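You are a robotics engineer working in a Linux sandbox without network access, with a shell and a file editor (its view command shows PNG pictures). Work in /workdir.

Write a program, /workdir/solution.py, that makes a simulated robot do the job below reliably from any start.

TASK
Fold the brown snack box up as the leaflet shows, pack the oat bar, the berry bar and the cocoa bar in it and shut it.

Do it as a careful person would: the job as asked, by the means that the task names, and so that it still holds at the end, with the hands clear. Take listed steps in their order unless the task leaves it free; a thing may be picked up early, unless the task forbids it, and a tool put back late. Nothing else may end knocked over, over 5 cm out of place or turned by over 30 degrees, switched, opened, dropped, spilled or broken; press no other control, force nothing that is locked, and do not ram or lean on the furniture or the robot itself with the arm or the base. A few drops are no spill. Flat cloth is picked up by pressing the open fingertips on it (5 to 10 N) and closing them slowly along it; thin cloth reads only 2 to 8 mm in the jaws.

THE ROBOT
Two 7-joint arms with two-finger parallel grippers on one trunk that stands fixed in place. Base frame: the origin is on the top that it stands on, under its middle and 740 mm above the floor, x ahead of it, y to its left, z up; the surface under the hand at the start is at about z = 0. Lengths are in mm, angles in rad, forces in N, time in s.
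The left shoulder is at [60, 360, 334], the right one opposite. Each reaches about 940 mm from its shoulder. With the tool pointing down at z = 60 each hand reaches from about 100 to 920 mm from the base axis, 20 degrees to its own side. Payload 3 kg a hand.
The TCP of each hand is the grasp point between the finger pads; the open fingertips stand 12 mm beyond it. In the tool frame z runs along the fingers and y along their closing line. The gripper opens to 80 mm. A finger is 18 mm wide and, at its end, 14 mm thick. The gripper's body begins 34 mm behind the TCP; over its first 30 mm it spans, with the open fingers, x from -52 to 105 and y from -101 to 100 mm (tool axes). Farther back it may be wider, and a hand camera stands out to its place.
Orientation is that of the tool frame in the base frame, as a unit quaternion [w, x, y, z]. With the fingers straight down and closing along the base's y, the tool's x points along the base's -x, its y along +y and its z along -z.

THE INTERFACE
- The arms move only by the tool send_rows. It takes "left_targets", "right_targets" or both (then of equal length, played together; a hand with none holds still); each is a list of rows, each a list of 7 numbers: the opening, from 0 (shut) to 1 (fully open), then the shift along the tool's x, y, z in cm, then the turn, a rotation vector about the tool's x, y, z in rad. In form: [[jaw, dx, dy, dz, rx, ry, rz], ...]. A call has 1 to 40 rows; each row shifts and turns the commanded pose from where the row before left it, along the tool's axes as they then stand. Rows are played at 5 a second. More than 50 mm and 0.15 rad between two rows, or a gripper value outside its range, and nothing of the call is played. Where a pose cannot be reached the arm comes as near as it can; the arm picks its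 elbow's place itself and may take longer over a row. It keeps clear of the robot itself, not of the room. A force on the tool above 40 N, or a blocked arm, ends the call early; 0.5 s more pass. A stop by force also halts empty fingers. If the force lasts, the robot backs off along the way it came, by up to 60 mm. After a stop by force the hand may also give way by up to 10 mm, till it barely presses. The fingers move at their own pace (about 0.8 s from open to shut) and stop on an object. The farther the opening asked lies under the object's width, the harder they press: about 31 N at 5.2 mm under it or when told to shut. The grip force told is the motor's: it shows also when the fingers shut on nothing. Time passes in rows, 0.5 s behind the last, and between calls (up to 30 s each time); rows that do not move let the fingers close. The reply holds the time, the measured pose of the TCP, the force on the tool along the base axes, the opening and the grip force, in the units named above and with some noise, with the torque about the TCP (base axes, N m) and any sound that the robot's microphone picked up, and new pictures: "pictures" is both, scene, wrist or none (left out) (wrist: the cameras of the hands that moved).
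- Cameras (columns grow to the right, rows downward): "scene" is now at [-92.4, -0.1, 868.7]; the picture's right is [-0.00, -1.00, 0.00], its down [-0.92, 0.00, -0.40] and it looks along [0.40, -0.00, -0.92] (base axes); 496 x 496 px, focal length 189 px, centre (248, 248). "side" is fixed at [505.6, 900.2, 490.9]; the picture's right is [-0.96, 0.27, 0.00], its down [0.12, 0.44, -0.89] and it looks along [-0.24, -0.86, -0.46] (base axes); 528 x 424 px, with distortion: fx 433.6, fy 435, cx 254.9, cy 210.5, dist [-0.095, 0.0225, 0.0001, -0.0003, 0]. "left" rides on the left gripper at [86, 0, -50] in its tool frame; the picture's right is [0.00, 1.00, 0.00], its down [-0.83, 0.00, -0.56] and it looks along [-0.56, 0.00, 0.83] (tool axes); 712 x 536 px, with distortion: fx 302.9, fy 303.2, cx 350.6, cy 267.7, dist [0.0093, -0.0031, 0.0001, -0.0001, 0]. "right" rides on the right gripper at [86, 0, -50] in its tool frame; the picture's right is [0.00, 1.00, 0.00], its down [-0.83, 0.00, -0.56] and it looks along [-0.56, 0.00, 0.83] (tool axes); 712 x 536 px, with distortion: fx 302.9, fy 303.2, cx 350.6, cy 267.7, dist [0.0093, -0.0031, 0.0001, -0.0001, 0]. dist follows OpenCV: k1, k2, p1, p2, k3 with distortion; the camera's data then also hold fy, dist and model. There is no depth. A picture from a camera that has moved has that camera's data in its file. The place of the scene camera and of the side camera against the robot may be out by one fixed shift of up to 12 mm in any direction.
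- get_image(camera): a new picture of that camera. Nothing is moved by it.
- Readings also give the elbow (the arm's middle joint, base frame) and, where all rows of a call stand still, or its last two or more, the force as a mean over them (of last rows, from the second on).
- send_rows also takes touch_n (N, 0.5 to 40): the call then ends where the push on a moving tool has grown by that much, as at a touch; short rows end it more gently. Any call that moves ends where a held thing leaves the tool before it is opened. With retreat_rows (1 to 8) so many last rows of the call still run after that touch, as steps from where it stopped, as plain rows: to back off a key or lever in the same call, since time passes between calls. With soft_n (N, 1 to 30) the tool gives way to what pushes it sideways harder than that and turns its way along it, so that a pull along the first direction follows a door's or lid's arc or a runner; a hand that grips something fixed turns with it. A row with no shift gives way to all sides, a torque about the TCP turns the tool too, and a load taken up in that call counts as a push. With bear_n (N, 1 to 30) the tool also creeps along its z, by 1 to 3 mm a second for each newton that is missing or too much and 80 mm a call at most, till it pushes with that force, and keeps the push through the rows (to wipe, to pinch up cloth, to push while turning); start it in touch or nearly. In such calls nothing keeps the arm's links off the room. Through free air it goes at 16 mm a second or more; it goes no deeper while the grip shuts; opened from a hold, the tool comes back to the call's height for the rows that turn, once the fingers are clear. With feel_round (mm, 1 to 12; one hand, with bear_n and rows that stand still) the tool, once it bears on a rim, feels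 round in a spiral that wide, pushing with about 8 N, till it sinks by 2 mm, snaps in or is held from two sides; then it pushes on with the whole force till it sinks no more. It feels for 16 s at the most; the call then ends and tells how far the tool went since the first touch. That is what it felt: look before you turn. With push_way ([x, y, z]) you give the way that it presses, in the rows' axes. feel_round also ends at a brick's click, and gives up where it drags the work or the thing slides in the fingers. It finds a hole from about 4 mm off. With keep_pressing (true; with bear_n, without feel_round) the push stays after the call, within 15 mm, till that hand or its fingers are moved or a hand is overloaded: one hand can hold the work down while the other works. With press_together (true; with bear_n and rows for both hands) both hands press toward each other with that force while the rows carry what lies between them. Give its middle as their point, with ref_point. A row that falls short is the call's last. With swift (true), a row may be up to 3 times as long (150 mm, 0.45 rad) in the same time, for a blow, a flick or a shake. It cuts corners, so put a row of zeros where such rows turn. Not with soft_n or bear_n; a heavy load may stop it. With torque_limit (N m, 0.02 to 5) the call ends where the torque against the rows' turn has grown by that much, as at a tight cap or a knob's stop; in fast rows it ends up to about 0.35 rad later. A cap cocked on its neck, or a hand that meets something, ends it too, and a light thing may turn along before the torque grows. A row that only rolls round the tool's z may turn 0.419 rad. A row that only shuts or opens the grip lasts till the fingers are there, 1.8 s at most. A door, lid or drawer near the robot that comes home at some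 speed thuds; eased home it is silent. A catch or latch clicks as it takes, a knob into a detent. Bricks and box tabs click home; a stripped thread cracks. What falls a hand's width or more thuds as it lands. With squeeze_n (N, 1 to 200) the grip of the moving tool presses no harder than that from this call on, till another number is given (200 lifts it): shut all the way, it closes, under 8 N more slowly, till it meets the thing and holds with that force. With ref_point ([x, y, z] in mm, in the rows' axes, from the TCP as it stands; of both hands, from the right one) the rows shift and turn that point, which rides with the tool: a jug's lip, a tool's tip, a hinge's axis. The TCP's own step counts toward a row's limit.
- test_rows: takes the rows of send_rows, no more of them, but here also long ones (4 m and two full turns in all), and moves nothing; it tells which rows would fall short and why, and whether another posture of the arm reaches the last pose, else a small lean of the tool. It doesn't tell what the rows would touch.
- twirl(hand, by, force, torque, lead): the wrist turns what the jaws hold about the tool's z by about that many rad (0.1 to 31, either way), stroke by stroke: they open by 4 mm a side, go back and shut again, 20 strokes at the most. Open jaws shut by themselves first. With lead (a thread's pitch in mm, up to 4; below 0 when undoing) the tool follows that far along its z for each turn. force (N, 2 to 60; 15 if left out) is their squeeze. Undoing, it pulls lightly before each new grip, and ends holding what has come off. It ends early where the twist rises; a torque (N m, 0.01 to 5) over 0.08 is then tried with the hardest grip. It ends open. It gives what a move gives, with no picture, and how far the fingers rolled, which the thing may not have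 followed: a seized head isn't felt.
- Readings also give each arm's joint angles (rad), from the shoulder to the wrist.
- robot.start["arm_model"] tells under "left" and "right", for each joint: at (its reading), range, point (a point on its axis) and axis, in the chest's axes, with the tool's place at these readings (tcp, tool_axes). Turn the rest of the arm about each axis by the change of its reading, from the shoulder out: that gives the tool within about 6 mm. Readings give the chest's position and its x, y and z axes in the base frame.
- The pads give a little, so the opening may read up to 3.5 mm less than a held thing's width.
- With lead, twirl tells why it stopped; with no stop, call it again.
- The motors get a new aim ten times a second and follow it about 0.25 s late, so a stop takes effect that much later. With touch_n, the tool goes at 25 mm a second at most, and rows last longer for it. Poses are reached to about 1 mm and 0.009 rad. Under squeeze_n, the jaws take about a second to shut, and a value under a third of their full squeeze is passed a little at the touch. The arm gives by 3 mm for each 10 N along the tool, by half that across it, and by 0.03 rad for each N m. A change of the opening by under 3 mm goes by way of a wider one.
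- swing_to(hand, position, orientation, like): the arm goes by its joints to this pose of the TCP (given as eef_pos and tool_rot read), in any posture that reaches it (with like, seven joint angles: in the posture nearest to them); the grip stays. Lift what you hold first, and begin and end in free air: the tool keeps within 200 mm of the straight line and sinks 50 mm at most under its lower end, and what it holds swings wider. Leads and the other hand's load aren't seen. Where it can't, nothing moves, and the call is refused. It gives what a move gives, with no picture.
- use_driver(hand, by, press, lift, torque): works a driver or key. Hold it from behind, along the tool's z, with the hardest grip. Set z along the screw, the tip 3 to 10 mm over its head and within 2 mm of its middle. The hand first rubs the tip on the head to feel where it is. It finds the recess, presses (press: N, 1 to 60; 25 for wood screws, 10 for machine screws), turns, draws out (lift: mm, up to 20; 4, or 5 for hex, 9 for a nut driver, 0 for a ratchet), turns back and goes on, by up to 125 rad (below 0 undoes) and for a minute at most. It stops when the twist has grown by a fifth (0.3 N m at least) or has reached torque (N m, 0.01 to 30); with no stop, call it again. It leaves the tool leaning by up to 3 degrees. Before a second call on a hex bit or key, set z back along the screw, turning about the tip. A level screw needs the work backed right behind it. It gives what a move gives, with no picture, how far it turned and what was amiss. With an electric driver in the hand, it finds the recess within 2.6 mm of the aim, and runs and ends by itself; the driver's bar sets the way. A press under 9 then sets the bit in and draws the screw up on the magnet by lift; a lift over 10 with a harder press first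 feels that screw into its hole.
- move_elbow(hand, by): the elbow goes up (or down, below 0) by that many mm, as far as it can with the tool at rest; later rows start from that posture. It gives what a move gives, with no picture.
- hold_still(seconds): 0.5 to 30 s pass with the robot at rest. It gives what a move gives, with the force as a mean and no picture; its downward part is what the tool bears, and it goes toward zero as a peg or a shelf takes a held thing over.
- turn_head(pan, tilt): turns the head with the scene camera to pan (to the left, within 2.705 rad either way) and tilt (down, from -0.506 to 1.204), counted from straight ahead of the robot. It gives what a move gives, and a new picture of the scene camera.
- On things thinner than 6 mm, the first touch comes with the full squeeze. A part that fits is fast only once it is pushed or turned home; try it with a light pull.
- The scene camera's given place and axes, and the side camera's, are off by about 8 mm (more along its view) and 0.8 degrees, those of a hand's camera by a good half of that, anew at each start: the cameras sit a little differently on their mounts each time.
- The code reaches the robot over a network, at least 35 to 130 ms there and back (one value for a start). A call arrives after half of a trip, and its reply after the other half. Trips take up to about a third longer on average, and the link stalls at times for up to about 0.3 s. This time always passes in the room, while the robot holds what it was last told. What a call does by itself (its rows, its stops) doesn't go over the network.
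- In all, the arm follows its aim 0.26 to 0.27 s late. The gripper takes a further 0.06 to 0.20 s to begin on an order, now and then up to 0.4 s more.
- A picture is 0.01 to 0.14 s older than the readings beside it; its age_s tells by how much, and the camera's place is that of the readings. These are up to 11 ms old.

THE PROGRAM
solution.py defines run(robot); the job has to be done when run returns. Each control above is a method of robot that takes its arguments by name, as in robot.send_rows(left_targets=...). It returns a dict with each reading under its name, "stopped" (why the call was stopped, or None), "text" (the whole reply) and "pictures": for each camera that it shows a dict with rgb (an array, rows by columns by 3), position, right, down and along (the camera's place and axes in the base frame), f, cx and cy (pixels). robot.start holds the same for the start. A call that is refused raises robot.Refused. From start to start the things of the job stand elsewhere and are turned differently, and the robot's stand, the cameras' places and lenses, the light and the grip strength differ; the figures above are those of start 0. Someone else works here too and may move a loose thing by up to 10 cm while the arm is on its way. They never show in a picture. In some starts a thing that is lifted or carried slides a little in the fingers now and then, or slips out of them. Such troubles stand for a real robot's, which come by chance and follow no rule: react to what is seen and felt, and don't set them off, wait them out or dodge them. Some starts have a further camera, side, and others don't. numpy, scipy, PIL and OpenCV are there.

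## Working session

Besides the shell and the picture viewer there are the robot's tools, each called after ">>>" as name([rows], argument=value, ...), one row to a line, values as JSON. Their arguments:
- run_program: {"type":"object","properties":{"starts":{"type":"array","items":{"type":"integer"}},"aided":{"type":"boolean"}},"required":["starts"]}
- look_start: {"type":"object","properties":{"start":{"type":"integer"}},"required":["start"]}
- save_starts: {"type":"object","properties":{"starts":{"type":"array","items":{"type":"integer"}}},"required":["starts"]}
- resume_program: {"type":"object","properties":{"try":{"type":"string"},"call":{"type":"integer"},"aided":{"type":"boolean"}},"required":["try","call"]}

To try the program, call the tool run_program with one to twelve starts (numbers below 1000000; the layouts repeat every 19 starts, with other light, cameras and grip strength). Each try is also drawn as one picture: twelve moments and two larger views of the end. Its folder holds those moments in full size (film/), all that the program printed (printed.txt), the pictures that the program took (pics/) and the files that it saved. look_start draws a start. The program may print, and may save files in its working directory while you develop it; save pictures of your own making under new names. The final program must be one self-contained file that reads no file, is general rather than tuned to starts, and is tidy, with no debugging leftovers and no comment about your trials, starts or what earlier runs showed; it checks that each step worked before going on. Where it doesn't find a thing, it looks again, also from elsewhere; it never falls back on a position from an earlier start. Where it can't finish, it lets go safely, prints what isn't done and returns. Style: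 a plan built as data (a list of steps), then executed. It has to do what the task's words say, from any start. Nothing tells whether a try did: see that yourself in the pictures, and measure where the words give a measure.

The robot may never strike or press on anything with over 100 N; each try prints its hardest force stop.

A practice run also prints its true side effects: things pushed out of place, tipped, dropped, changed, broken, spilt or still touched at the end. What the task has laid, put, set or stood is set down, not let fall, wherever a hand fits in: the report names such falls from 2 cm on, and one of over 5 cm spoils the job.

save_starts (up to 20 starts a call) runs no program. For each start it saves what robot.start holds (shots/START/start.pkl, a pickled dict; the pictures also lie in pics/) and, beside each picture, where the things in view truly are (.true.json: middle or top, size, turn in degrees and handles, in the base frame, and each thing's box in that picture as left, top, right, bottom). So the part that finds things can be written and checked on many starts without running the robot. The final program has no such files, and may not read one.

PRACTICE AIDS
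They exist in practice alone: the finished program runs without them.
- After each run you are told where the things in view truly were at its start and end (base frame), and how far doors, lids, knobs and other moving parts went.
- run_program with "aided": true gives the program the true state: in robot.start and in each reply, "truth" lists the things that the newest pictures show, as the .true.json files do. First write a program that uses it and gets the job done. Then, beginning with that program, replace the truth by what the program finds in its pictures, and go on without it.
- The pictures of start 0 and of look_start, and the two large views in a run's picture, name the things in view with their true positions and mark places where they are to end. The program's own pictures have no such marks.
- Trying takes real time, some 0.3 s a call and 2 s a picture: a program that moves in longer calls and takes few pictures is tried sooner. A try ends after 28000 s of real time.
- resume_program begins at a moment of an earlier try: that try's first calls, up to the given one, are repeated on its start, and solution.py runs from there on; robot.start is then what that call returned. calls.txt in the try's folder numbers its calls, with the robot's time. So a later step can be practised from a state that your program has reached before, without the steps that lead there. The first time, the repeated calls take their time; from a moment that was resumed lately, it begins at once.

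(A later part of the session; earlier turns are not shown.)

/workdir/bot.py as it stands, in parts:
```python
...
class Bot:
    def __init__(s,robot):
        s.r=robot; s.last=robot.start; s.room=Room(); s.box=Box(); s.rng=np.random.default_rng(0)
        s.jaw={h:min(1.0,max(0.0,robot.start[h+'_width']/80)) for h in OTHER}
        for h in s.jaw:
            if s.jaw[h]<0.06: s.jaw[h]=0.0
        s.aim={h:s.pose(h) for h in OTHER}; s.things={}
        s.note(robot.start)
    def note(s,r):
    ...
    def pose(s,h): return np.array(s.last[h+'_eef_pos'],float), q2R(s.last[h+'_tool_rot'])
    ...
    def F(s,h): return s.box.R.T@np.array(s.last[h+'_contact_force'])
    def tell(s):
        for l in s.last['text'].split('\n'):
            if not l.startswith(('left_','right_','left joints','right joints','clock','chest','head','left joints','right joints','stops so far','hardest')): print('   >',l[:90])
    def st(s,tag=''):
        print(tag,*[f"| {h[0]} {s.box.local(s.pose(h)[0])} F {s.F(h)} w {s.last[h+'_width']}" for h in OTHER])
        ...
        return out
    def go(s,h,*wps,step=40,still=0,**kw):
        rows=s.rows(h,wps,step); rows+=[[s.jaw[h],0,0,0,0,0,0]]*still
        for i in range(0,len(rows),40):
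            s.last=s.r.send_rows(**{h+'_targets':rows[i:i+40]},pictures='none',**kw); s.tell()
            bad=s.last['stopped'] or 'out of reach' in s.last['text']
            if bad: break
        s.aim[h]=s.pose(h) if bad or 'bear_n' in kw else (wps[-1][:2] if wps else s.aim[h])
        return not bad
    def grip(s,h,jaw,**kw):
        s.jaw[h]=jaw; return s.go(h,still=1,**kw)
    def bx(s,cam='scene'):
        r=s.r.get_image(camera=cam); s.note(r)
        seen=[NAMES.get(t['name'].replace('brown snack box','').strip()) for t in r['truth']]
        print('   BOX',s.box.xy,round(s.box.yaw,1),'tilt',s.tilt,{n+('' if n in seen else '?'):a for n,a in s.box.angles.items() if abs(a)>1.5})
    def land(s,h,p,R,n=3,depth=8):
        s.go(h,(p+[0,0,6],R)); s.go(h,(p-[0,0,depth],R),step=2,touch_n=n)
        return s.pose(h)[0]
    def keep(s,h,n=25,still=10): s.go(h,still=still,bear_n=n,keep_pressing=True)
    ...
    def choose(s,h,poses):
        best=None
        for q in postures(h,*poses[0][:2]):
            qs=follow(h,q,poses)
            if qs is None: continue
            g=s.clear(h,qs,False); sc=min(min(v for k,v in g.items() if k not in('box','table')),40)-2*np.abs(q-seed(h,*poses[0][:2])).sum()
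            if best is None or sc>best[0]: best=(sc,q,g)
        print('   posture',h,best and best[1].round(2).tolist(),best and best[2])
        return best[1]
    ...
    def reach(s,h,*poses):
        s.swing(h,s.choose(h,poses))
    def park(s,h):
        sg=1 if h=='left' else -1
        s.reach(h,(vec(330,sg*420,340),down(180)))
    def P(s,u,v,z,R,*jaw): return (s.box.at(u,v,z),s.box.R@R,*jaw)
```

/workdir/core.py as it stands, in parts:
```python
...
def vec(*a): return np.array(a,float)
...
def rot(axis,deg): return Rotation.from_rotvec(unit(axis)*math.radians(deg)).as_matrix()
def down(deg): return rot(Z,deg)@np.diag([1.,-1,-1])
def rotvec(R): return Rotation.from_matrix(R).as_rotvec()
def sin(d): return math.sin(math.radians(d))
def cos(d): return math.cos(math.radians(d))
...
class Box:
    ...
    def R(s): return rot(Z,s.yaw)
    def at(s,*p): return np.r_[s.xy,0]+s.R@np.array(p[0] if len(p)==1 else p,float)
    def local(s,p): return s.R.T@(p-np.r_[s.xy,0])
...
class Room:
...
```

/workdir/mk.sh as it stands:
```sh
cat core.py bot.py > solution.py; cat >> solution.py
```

>>> resume_program(try="runs/034_start11", call=67, aided=true)

```text
start 11: the program ran to its end; ended at 100 s after 17 calls; force stops 0; side effects: sb box is still touched; sb box left side is still touched; picture: runs/035_start11/film.png
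truly, at the start (base frame, mm): brown snack box middle [141.0, 140.0, 2.0], turned 174.0 degrees; oat bar middle [505.0, 546.0, 10.0], turned 57.0 degrees; brown snack box inside top [141.0, 139.0, 3.0], turned 174.0 degrees; berry bar middle [324.0, 508.0, 10.0], turned -12.0 degrees; cocoa bar middle [488.0, -316.0, 10.0], turned -10.0 degrees; charging chart middle [761.0, 50.0, 133.0], turned 90.0 degrees; battery pack middle [500.0, 370.0, 13.0], turned -168.0 degrees; leaflet middle [478.0, 29.0, 133.0], turned -81.0 degrees; brown snack box left front ear middle [263.0, 245.0, 2.0], turned to -0.0 degrees (shut 90.0, open 0.0); brown snack box inner wall middle [159.0, 308.0, 2.0], turned to 0.0 degrees (shut 90.0, open 0.0); brown snack box wall top middle [157.0, 282.0, 2.0], turned to -0.0 degrees (shut 90.0, open 0.0)
truly, at the end (base frame, mm): brown snack box middle [194.0, 1.0, 2.0], turned 168.0 degrees; oat bar middle [505.0, 546.0, 10.0], turned 57.0 degrees; brown snack box inside top [193.0, -1.0, 3.0], turned 168.0 degrees; berry bar middle [324.0, 508.0, 10.0], turned -12.0 degrees; cocoa bar middle [488.0, -316.0, 10.0], turned -10.0 degrees; brown snack box left side middle [283.0, -19.0, 25.0], turned to 77.7 degrees (shut 90.0, open 0.0); brown snack box right side middle [86.0, 25.0, 2.0], turned to 0.3 degrees (shut 90.0, open 0.0); brown snack box left back ear middle [258.0, -131.0, 24.0], turned to 0.2 degrees (shut 90.0, open 0.0); brown snack box front wall middle [219.0, 114.0, 2.0], turned to 0.0 degrees (shut 90.0, open 0.0); brown snack box right front ear middle [112.0, 139.0, 2.0], turned to 0.1 degrees (shut 90.0, open 0.0); brown snack box wall top middle [224.0, 140.0, 2.0], turned to 0.0 degrees (shut 90.0, open 0.0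); brown snack box back wall middle [169.0, -112.0, 2.0], turned to 0.0 degrees (shut 90.0, open 0.0); brown snack box left front ear middle [308.0, 96.0, 25.0], turned to 0.0 degrees (shut 90.0, open 0.0); brown snack box inner wall middle [230.0, 166.0, 2.0], turned to 0.0 degrees (shut 90.0, open 0.0); brown snack box right back ear middle [62.0, -87.0, 2.0], turned to 0.2 degrees (shut 90.0, open 0.0); leaflet middle [478.0, 29.0, 133.0], turned -81.0 degrees
truly, parts that move: brown snack box left front ear turns from 90 (shut) to 0 (open) degrees: -0 at the start, -0 to -0 on the way, 0 at the end; brown snack box inner wall turns from 90 (shut) to 0 (open) degrees: 0 at the start, 0 to 0 on the way, 0 at the end; brown snack box wall top turns from 90 (shut) to 0 (open) degrees: -0 at the start, -0 to -0 on the way, 0 at the end; brown snack box left side turns from 90 (shut) to 0 (open) degrees: 0.2 at the start, 0.1 to 124.3 on the way, 77.7 at the end; brown snack box right side turns from 90 (shut) to 0 (open) degrees: 0.3 at the start, 0.3 to 0.3 on the way, 0.3 at the end; brown snack box front wall turns from 90 (shut) to 0 (open) degrees: 0 at the start, 0 to 0 on the way, 0 at the end; brown snack box left back ear turns from 90 (shut) to 0 (open) degrees: 0.3 at the start, 0.2 to 0.3 on the way, 0.2 at the end; brown snack box right front ear turns from 90 (shut) to 0 (open) degrees: 0.1 at the start, 0.1 to 0.1 on the way, 0.1 at the end
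   BOX [193.6   1.4] -12.3 tilt 0 {'side+': 13.8}
[132.6 -25.7   3. ] [ 8.5 -2.1  1.6]
[118.  -25.4  29.3] [ 4.3  0.1 -2.2]
   BOX [193.6   1.4] -12.3 tilt 0 {'side+': 50.0}
[100.4 -24.4  37.4] [ 4.9 -1.7  1.3]
   BOX [193.6   1.4] -12.3 tilt 0 {'side+': 75.4}
[ 88.2 -24.6  39.2] [ 4.1 -0.3  0. ]
   BOX [193.6   1.4] -12.3 tilt 0 {'side+': 90.5}
[ 77.8 -24.8  39.1] [ 5.2  0.  -0.2]
   BOX [193.6   1.2] -12.4 tilt 0 {'side+': 105.7}
[ 67.7 -24.6  37.4] [ 4.5 -0.   0.3]
   BOX [193.6   1. ] -12.5 tilt 0 {'side+': 120.3}
[ 64.9 -24.   36.2] [2.7 0.9 0.5]
   BOX [193.6   1. ] -12.5 tilt 0 {'side+': 124.3}
   BOX [193.6   1. ] -12.5 tilt 0 {'side+': 77.7}
 | l [-33.5  24.9  15.1] F [-6.6  2.6 24.7] w 79.7 | r [106.9 -25.1  52.6] F [ 0.3  0.7 -0.8] w 0.0
```

```bash
cd /workdir && tail -n 1 runs/035_start11/calls.txt; sh mk.sh <<'E'
def run(robot):
    b=Bot(robot); h='right'; g='left'; b.bx(h)
    Rl=rot(Y,-1.5)@rot(X,4)@down(0)
    off=Rl@vec(-8.7,0,12.2)
    B=lambda u,z,v=-25: b.P(*(vec(u,v,z)-off),Rl)
    def ang():
        b.note(robot.get_image(camera=h)); return b.box.angles['side+']
    b.go(h,B(125,32),step=8); print('free',ang())
    robot.hold_still(seconds=20); print('after 20 s',ang())
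    b.go(g,(b.aim[g][0]+[0,0,10],b.aim[g][1])); Rh=rot(X,-2)@down(180)
    b.go(g,b.P(-50,25,25,Rh)); b.land(g,*b.P(-50,25,16,Rh)); b.keep(g,25)
    for top,wait in ((124,0),(124,0),(124,20),(140,0),(155,0)):
        arc=lambda a: B(86.3+42*cos(a)+1.5*sin(a),1.5+42*sin(a)-1.5*cos(a))
        way=[arc(a) for a in list(range(90,top,10))+[top]]
        b.go(h,B(100,38),*way,step=8); a=ang(); F=b.F(h)
        if wait: b.last=robot.hold_still(seconds=wait); print('  held',b.F(h))
        b.go(h,*way[::-1],B(125,34),step=8); print('to',a,F,'wait',wait,'set',ang())
E
```

```text
84 99.7 s get_image
```

>>> resume_program(try="runs/035_start11", call=84, aided=true)

```text
start 11: the program ran to its end; ended at 177 s after 31 calls; force stops 0; side effects: sb box is still touched; picture: runs/036_start11/film.png
truly, at the start (base frame, mm): brown snack box middle [141.0, 140.0, 2.0], turned 174.0 degrees; oat bar middle [505.0, 546.0, 10.0], turned 57.0 degrees; brown snack box inside top [141.0, 139.0, 3.0], turned 174.0 degrees; berry bar middle [324.0, 508.0, 10.0], turned -12.0 degrees; cocoa bar middle [488.0, -316.0, 10.0], turned -10.0 degrees; charging chart middle [761.0, 50.0, 133.0], turned 90.0 degrees; battery pack middle [500.0, 370.0, 13.0], turned -168.0 degrees; leaflet middle [478.0, 29.0, 133.0], turned -81.0 degrees; brown snack box left front ear middle [263.0, 245.0, 2.0], turned to -0.0 degrees (shut 90.0, open 0.0); brown snack box inner wall middle [159.0, 308.0, 2.0], turned to 0.0 degrees (shut 90.0, open 0.0); brown snack box wall top middle [157.0, 282.0, 2.0], turned to -0.0 degrees (shut 90.0, open 0.0)
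truly, at the end (base frame, mm): brown snack box middle [190.0, 1.0, 2.0], turned 168.0 degrees; oat bar middle [505.0, 546.0, 10.0], turned 57.0 degrees; brown snack box inside top [190.0, -1.0, 3.0], turned 168.0 degrees; berry bar middle [324.0, 508.0, 10.0], turned -12.0 degrees; cocoa bar middle [488.0, -316.0, 10.0], turned -10.0 degrees; brown snack box left side middle [278.0, -18.0, 25.0], turned to 80.9 degrees (shut 90.0, open 0.0); brown snack box right side middle [82.0, 25.0, 2.0], turned to 0.3 degrees (shut 90.0, open 0.0); brown snack box left back ear middle [259.0, -131.0, 24.0], turned to -11.0 degrees (shut 90.0, open 0.0); brown snack box front wall middle [215.0, 114.0, 2.0], turned to 0.1 degrees (shut 90.0, open 0.0); brown snack box right front ear middle [108.0, 139.0, 2.0], turned to 0.1 degrees (shut 90.0, open 0.0); brown snack box wall top middle [220.0, 140.0, 2.0], turned to -0.0 degrees (shut 90.0, open 0.0); brown snack box back wall middle [165.0, -112.0, 2.0], turned to 0.0 degrees (shut 90.0, open 0.0); brown snack box left front ear middle [308.0, 95.0, 24.0], turned to -11.0 degrees (shut 90.0, open 0.0); brown snack box inner wall middle [226.0, 166.0, 2.0], turned to -0.0 degrees (shut 90.0, open 0.0); brown snack box right back ear middle [58.0, -88.0, 2.0], turned to 0.2 degrees (shut 90.0, open 0.0); leaflet middle [478.0, 29.0, 133.0], turned -81.0 degrees
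truly, parts that move: brown snack box left front ear turns from 90 (shut) to 0 (open) degrees: -0 at the start, -23.3 to -0 on the way, -11 at the end; brown snack box inner wall turns from 90 (shut) to 0 (open) degrees: 0 at the start, 0 to 0 on the way, -0 at the end; brown snack box wall top turns from 90 (shut) to 0 (open) degrees: -0 at the start, -0 to -0 on the way, -0 at the end; brown snack box left side turns from 90 (shut) to 0 (open) degrees: 13.8 at the start, 13.8 to 145.9 on the way, 80.9 at the end; brown snack box right side turns from 90 (shut) to 0 (open) degrees: 0.3 at the start, 0.3 to 0.3 on the way, 0.3 at the end; brown snack box front wall turns from 90 (shut) to 0 (open) degrees: 0 at the start, 0 to 0.1 on the way, 0.1 at the end; brown snack box left back ear turns from 90 (shut) to 0 (open) degrees: 0.2 at the start, -23.3 to 0.2 on the way, -11 at the end; brown snack box right front ear turns from 90 (shut) to 0 (open) degrees: 0.1 at the start, 0.1 to 0.1 on the way, 0.1 at the end
   BOX [193.6   0.8] -12.5 tilt 0 {'side+': 76.8}
free 63.6
after 20 s 63.5
   > stopped in row 2 (left hand): the force on the tool changed by as much as was asked; the c
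to 119.7 [ 1.7 -2.1  2.3] wait 0 set 65.3
to 124.2 [3.4 1.9 0.9] wait 0 set 68.1
  held [ 1.3 -1.3  2.4]
to 123.9 [3.5 1.5 0.7] wait 20 set 73.2
to 136.6 [6.  0.5 3.9] wait 0 set 76.3
to 145.9 [11.6 -3.2 14. ] wait 0 set 80.9
```

```bash
cd /workdir && sh mk.sh <<'E'
def run(robot):
    b=Bot(robot); h='right'; g='left'; b.bx(h)
    Rl=rot(Y,-1.5)@rot(X,4)@down(0)
    off=Rl@vec(-8.7,0,12.2)
    B=lambda u,z,v=-25: b.P(*(vec(u,v,z)-off),Rl)
    def ang():
        b.note(robot.get_image(camera=h)); return b.box.angles['side+']
    b.go(g,(b.aim[g][0]+[0,0,10],b.aim[g][1])); Rh=rot(X,-2)@down(180)
    b.go(g,b.P(-48,25,25,Rh)); b.land(g,*b.P(-48,25,16,Rh)); b.keep(g,25)
    for top,wait in ((137,0),(137,10),(137,20),(137,60),(137,120)):
        arc=lambda a: B(86.3+42*cos(a)+1.5*sin(a),1.5+42*sin(a)-1.5*cos(a))
        way=[arc(a) for a in list(range(90,top,10))+[top]]
        b.go(h,B(100,38),*way,step=8); a=ang(); F=b.F(h)
        for k in range(math.ceil(wait/30)): b.last=robot.hold_still(seconds=min(30,wait))
        F2=b.F(h)
        b.go(h,*way[::-1],B(125,34),step=8); print('to',a,F,F2,'wait',wait,'set',ang())
    robot.hold_still(seconds=30); print('later',ang())
    b.go(g,(b.aim[g][0]+[0,0,70],b.aim[g][1])); b.park(g)
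    b.go(h,B(125,70)); b.grip(h,0.6); R=down(-90)
    b.reach(h,b.P(90,0,80,R),b.P(90,0,34,R)); b.go(h,b.P(90,0,34,R)); b.grip(h,0); b.bx(h); b.st()
    goal=Box((268,0),-5)
    b.go(h,(goal.at(86.3,0,34),goal.R@R),step=15); b.bx(h); b.st()
    b.grip(h,0.6); b.go(h,b.P(90,0,90,R)); b.bx(h)
E
```

```text
(no output)
```

>>> resume_program(try="runs/035_start11", call=84, aided=true)

```text
start 11: the program ran to its end; ended at 399 s after 51 calls; force stops 0; side effects: none; picture: runs/037_start11/film.png
truly, at the start (base frame, mm): brown snack box middle [141.0, 140.0, 2.0], turned 174.0 degrees; oat bar middle [505.0, 546.0, 10.0], turned 57.0 degrees; brown snack box inside top [141.0, 139.0, 3.0], turned 174.0 degrees; berry bar middle [324.0, 508.0, 10.0], turned -12.0 degrees; cocoa bar middle [488.0, -316.0, 10.0], turned -10.0 degrees; charging chart middle [761.0, 50.0, 133.0], turned 90.0 degrees; battery pack middle [500.0, 370.0, 13.0], turned -168.0 degrees; leaflet middle [478.0, 29.0, 133.0], turned -81.0 degrees; brown snack box left front ear middle [263.0, 245.0, 2.0], turned to -0.0 degrees (shut 90.0, open 0.0); brown snack box inner wall middle [159.0, 308.0, 2.0], turned to 0.0 degrees (shut 90.0, open 0.0); brown snack box wall top middle [157.0, 282.0, 2.0], turned to -0.0 degrees (shut 90.0, open 0.0)
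truly, at the end (base frame, mm): brown snack box middle [269.0, 0.0, 2.0], turned 175.0 degrees; oat bar middle [505.0, 546.0, 10.0], turned 57.0 degrees; brown snack box inside top [269.0, -1.0, 3.0], turned 175.0 degrees; berry bar middle [324.0, 508.0, 10.0], turned -12.0 degrees; cocoa bar middle [488.0, -316.0, 10.0], turned -10.0 degrees; brown snack box left side middle [359.0, -8.0, 25.0], turned to 81.0 degrees (shut 90.0, open 0.0); brown snack box left back ear middle [349.0, -122.0, 25.0], turned to -1.2 degrees (shut 90.0, open 0.0); brown snack box left front ear middle [370.0, 109.0, 25.0], turned to -1.2 degrees (shut 90.0, open 0.0); leaflet middle [503.0, 37.0, 133.0], turned -79.0 degrees; brown snack box front wall middle [279.0, 115.0, 2.0], turned to 0.1 degrees (shut 90.0, open 0.0); brown snack box back wall middle [259.0, -115.0, 2.0], turned to -0.1 degrees (shut 90.0, open 0.0); brown snack box wall top middle [281.0, 142.0, 2.0], turned to -0.0 degrees (shut 90.0, open 0.0); brown snack box inner wall middle [284.0, 168.0, 2.0], turned to -0.0 degrees (shut 90.0, open 0.0); brown snack box right side middle [159.0, 10.0, 2.0], turned to 0.2 degrees (shut 90.0, open 0.0); brown snack box left lid wing middle [349.0, -236.0, 2.0], turned to 0.1 degrees (shut 90.0, open 0.0); brown snack box right back ear middle [149.0, -104.0, 2.0], turned to 0.2 degrees (shut 90.0, open 0.0)
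truly, parts that move: brown snack box left front ear turns from 90 (shut) to 0 (open) degrees: -0 at the start, -3.2 to -0 on the way, -1.2 at the end; brown snack box inner wall turns from 90 (shut) to 0 (open) degrees: 0 at the start, 0 to 0 on the way, -0 at the end; brown snack box wall top turns from 90 (shut) to 0 (open) degrees: -0 at the start, -0 to -0 on the way, -0 at the end; brown snack box left side turns from 90 (shut) to 0 (open) degrees: 76.8 at the start, 63.5 to 136 on the way, 81 at the end; brown snack box right side turns from 90 (shut) to 0 (open) degrees: 0.3 at the start, 0.2 to 0.3 on the way, 0.2 at the end; brown snack box left back ear turns from 90 (shut) to 0 (open) degrees: 0.2 at the start, -3.2 to 0.2 on the way, -1.2 at the end; brown snack box front wall turns from 90 (shut) to 0 (open) degrees: 0 at the start, 0 to 0.1 on the way, 0.1 at the end; brown snack box right front ear turns from 90 (shut) to 0 (open) degrees: 0.1 at the start, 0.1 to 0.1 on the way, 0.1 at the end
   BOX [193.6   0.8] -12.5 tilt 0 {'side+': 76.8}
   > stopped in row 2 (left hand): the force on the tool changed by as much as was asked; the c
to 121.6 [2.6 1.2 4.7] [2.6 1.2 4.7] wait 0 set 65.9
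to 135.5 [4.7 0.3 2.3] [4.  0.3 2.3] wait 10 set 80.5
to 135.8 [ 5.  -2.2  2.2] [ 3.7 -1.1  3.2] wait 20 set 81.0
to 135.6 [ 3.9 -0.1  2.3] [ 1.9 -0.7  2.8] wait 60 set 81.0
to 135.4 [ 3.6 -0.1  2.7] [ 2.3 -1.2  3.5] wait 120 set 81.0
later 80.9
   posture left [-0.22, -0.92, 0.0, 2.82, 0.0, 1.25, -0.22] {'mast': 186, 'self': 127, 'other': 350, 'easel': 237, 'table': 276, 'box': 384, 'joint': 44}
   posture right [1.03, 0.15, 0.0, 2.71, 0.0, 0.28, -0.33] {'mast': 97, 'self': 188, 'other': 242, 'easel': 65, 'table': 66, 'box': 16, 'joint': 65}
   swing off [-0.16, -0.0, 0.17, 0.0, 0.01, -0.0, -0.01]
   BOX [183.4   3.3] -12.3 tilt 0 {'side+': 90.2}
 | l [ 54.9 438.5 339.9] F [-0.1 -0.7  0.2] w 79.7 | r [86.5 -0.9 34.1] F [-0.2 -1.   0.9] w 2.8
   BOX [269.    0.3] -5.0 tilt 0 {'side+': 90.0}
 | l [ 24.3 423.6 339.9] F [-0.4 -0.1  0.4] w 79.7 | r [86.1 -0.7 34.4] F [-0.2  1.2 -0.3] w 2.8
   BOX [269.    0.3] -5.0 tilt 0 {'side+': 81.0}
```

```bash
cd /workdir && ls shots/*/pics/*side.png | tr '\n' ' '; python3 - <<'E'
from PIL import Image
import glob
fs=[f for s in (0,16,13,6,1,7,8) for f in glob.glob(f'shots/{s}/pics/*side.png')][:2]
print(fs)
ims=[Image.open(f).resize((792,636),Image.LANCZOS) for f in fs]
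W=Image.new('RGB',(792*len(ims),636))
for i,m in enumerate(ims): W.paste(m,(792*i,0))
W.save('pics/m.png')
E
```

```text
shots/0/pics/000_side.png shots/1/pics/000_side.png shots/10/pics/000_side.png shots/11/pics/000_side.png shots/12/pics/000_side.png shots/13/pics/000_side.png shots/14/pics/000_side.png shots/15/pics/000_side.png shots/16/pics/000_side.png shots/17/pics/000_side.png shots/18/pics/000_side.png shots/2/pics/000_side.png shots/3/pics/000_side.png shots/4/pics/000_side.png shots/5/pics/000_side.png shots/6/pics/000_side.png shots/7/pics/000_side.png shots/8/pics/000_side.png shots/9/pics/000_side.png ['shots/0/pics/000_side.png', 'shots/16/pics/000_side.png']
```

View /workdir/pics/m.png

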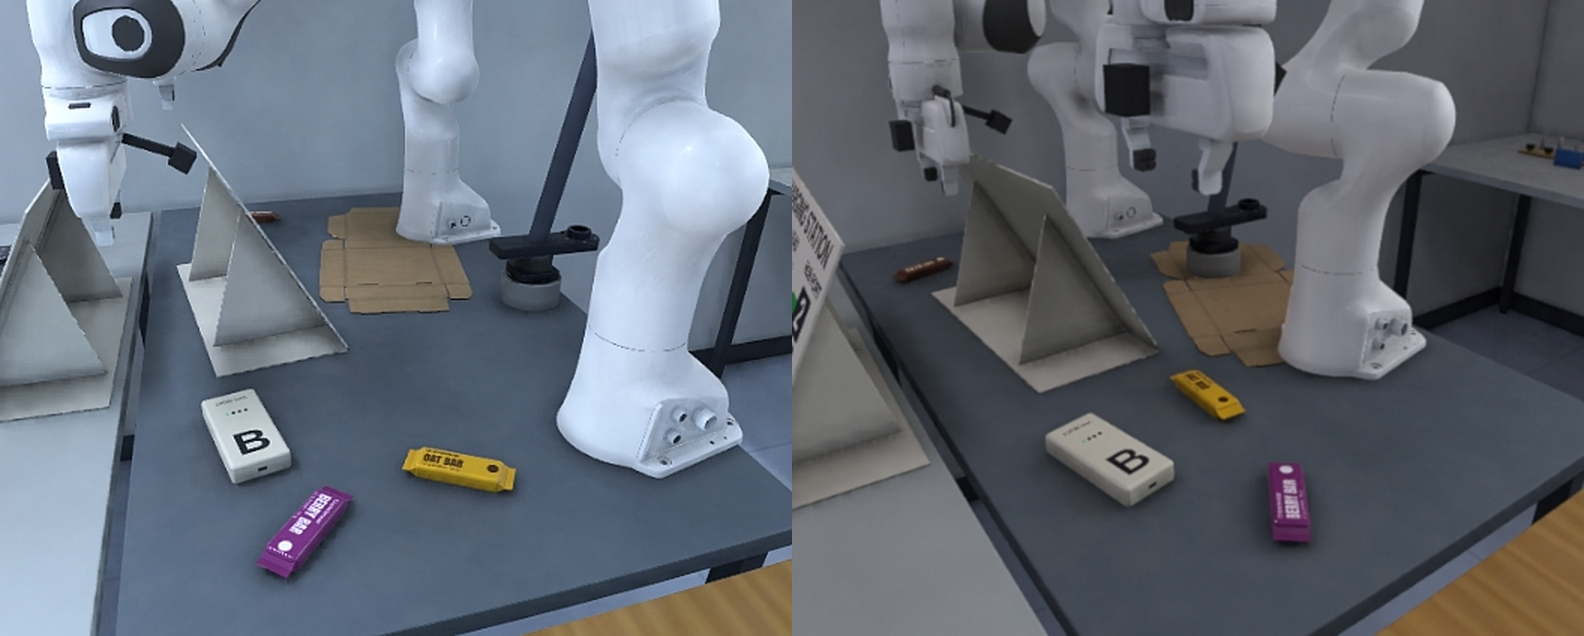

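```bash
cd /workdir && tail -n 1 runs/037_start11/calls.txt && python3 - <<'E'
s=open('bot.py').read()
a=s.index("    def go(s,h"); e=s.index("    def grip(")
s=s[:a]+'''    def go(s,h,*wps,step=40,still=0,way=None,**kw):
        rows=s.rows(h,wps,step); rows+=[[s.jaw[h],0,0,0,0,0,0]]*still
        if way is not None: kw['push_way']=[float(x) for x in s.aim[h][1].T@way]
        for i in range(0,len(rows),40):
            s.last=s.r.send_rows(**{h+'_targets':rows[i:i+40]},pictures='none',**kw); s.tell()
            bad=s.last['stopped'] or 'out of reach' in s.last['text']
            if bad: break
        want=wps[-1][:2] if wps else s.aim[h]; p,R=s.pose(h); F=np.array(s.last[h+'_contact_force'])
        if np.linalg.norm(F)>2: p=p-R@(vec(.15,.15,.3)*(R.T@F))
        if bad: s.aim[h]=(p,R if np.linalg.norm(rotvec(R.T@want[1]))>0.02 else want[1])
        elif 'bear_n' in kw or (np.linalg.norm(F)<2 and np.abs(p-want[0]).max()>1.6): s.aim[h]=(p,want[1])
        else: s.aim[h]=want
        return not bad
'''+s[e:]
s=s.replace("print('   >',l[:90])","('changed by as much' in l) or print('   >',l[:110])")
s=s.replace("print('   posture',h,best and best[1].round(2).tolist(),best and best[2])","print('   posture',h,best and {k:v for k,v in best[2].items() if v<30})")
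s=s.replace("s.r=robot; s.last=robot.start; s.room=Room()","s.r=robot; s.last=robot.start; s.room=Room(); s.room.easel=EASEL")
s="EASEL=(np.array([513.,0]),0)\n"+s
s=s.replace("{n+('' if n in seen else '?'):a for","{n+('' if n in seen else '?'):round(a) for")
open('bot.py','w').write(s)
E
cat > ops.py <<'E'
def rise(b,h,z=110):
    p,R=b.aim[h]
    if p[2]<z: b.go(h,(vec(p[0],p[1],z),R))
def hold(b,h,u,v,az,jaw=1.0,n=25,lean=None):
    R=(rot(X,-2) if lean is None else lean)@down(az)
    if b.jaw[h]!=jaw: b.grip(h,jaw)
    b.reach(h,b.P(u,v,85,R),b.P(u,v,16,R)); b.go(h,b.P(u,v,19,R)); b.keep(h,n,still=10)
def lifter(b,h,az,t,flip=False):
    n=rot(Z,az)@X; s=rot(Z,az)@Y
    R=rot(Z,az)@rot(Y,-1.5)@rot(X,4)@down(180 if flip else 0); face=vec(8.7 if flip else -8.7,0,12.2)
    B=lambda d,z: b.P(*(n*d+s*t+Z*z-R@face),R)
    def now():
        p=b.box.local(b.pose(h)[0]+b.pose(h)[1]@face); return p@n,p[2]
    return B,now,-b.box.R@n
def lift_wall(b,h,name,az,t,H,L,top,push=15):
    B,now,way=lifter(b,h,az,t)
    if b.jaw[h]: b.grip(h,0)
    b.reach(h,B(H+L+6,70),B(H+L+6,1),B(H+L*cos(top),40)); b.bx(h)
    for k in range(4):
        a0=b.box.angles[name]
        if a0>6: break
        b.go(h,B(H+L+5,4)); b.go(h,still=5,bear_n=3)
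        b.go(h,still=8,bear_n=push,way=way); d,z=now(); print(' edge',round(d,1),round(z,1),b.F(h))
        b.go(h,*[B(d-push*.15-L*(1-cos(a)),z+L*sin(a)) for a in range(5,46,5)],bear_n=push,way=way); print(' top',np.array(now()),b.F(h))
        b.go(h,B(H+L+8,now()[1])); b.bx(h)
    b.go(h,B(H+L*cos(a0)+5,max(2.5,L*sin(a0)-12))); b.go(h,still=6,bear_n=7,way=way); d,z=now(); print(' edge',round(d,1),round(z,1),b.F(h))
    if a0<50: b.go(h,*[B(d-1+L*(cos(a)-cos(a0)),z+L*(sin(a)-sin(a0))) for a in np.arange(a0+5,58,5)],bear_n=7,way=way)
    r=L-8; arc=lambda a: B(H+r*cos(a)+1.5*sin(a),1.5+r*sin(a)-1.5*cos(a))
    path=[B(H+L*cos(72)+1.5,L*sin(72)-9)]+[arc(a) for a in list(range(90,top,12))+[top]]
    b.go(h,*path,step=8); b.bx(h); b.last=b.r.hold_still(seconds=10)
    b.go(h,*path[::-1],step=10); b.go(h,B(H+L*cos(50)+5,L-8),B(H+L*cos(50)+5,L+30)); b.bx(h)
def fold_ear(b,h,su,sv,R,top=150):
    name=('front' if sv>0 else 'back')+' ear'+('+' if su>0 else '-'); wall=b.box.angles['side'+name[-1]]
    uh=86.3+40*cos(wall); r=42
    outline=np.array([R@vec(x,y,12.2)+R@vec(0,np.sign(y)*k*.27,-k) for x in (-8.7,8.7) for y in (-14.3,14.3) for k in (0,16)])
    def at(a,gap=0,z=32):
        along=vec(-su*sin(a),sv*cos(a),0); out=vec(su*cos(a),sv*sin(a),0)
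        mid=outline.mean(0); reach=((mid-outline)@out).max()
        p=vec(su*uh,sv*88,0)+along*r+out*(1.5+gap+reach)-mid*[1,1,0]
        return b.P(p[0],p[1],z-outline[:,2].min(),R)
    if b.jaw[h]: b.grip(h,0)
    path=[at(a) for a in list(range(0,top,12))+[top]]
    b.reach(h,at(0,8,70),at(0,8),path[4],path[8],path[-1])
    b.go(h,at(0,8),*path,step=10); b.bx(h); b.last=b.r.hold_still(seconds=10)
    b.go(h,*path[::-1][:7],step=12); b.go(h,at(75,0,70)); b.bx(h)
def carry(b,h,u,v,az,goal,z=34):
    R=down(az); b.grip(h,0.5)
    b.reach(h,b.P(u,v,85,R),b.P(u,v,z,R),(goal.at(u,v,z),goal.R@R)); b.go(h,b.P(u,v,z,R)); b.grip(h,0)
    b.go(h,(goal.at(u,v,z),goal.R@R),step=15); b.grip(h,0.5); rise(b,h); b.bx(h)
E
echo 'cat core.py bot.py ops.py > solution.py; cat >> solution.py' > mk.sh
sh mk.sh <<'E'
def run(robot):
    b=Bot(robot); b.bx('right'); b.bx()
    rise(b,'right')
    b.park('right')
    hold(b,'left',50,-20,0)
    lift_wall(b,'right','side-',180,65,86.3,49,136)
    rise(b,'left'); b.park('left'); b.park('right')
    hold(b,'left',45,45,0)
    fold_ear(b,'right',-1,-1,rot(Y,15)@down(180))
    rise(b,'left'); b.park('left'); b.park('right')
    hold(b,'left',-45,45,180)
    fold_ear(b,'right',1,-1,down(0))
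    rise(b,'left'); b.park('left'); b.park('right'); b.bx()
E
```

```text
135 398.9 s get_image
```

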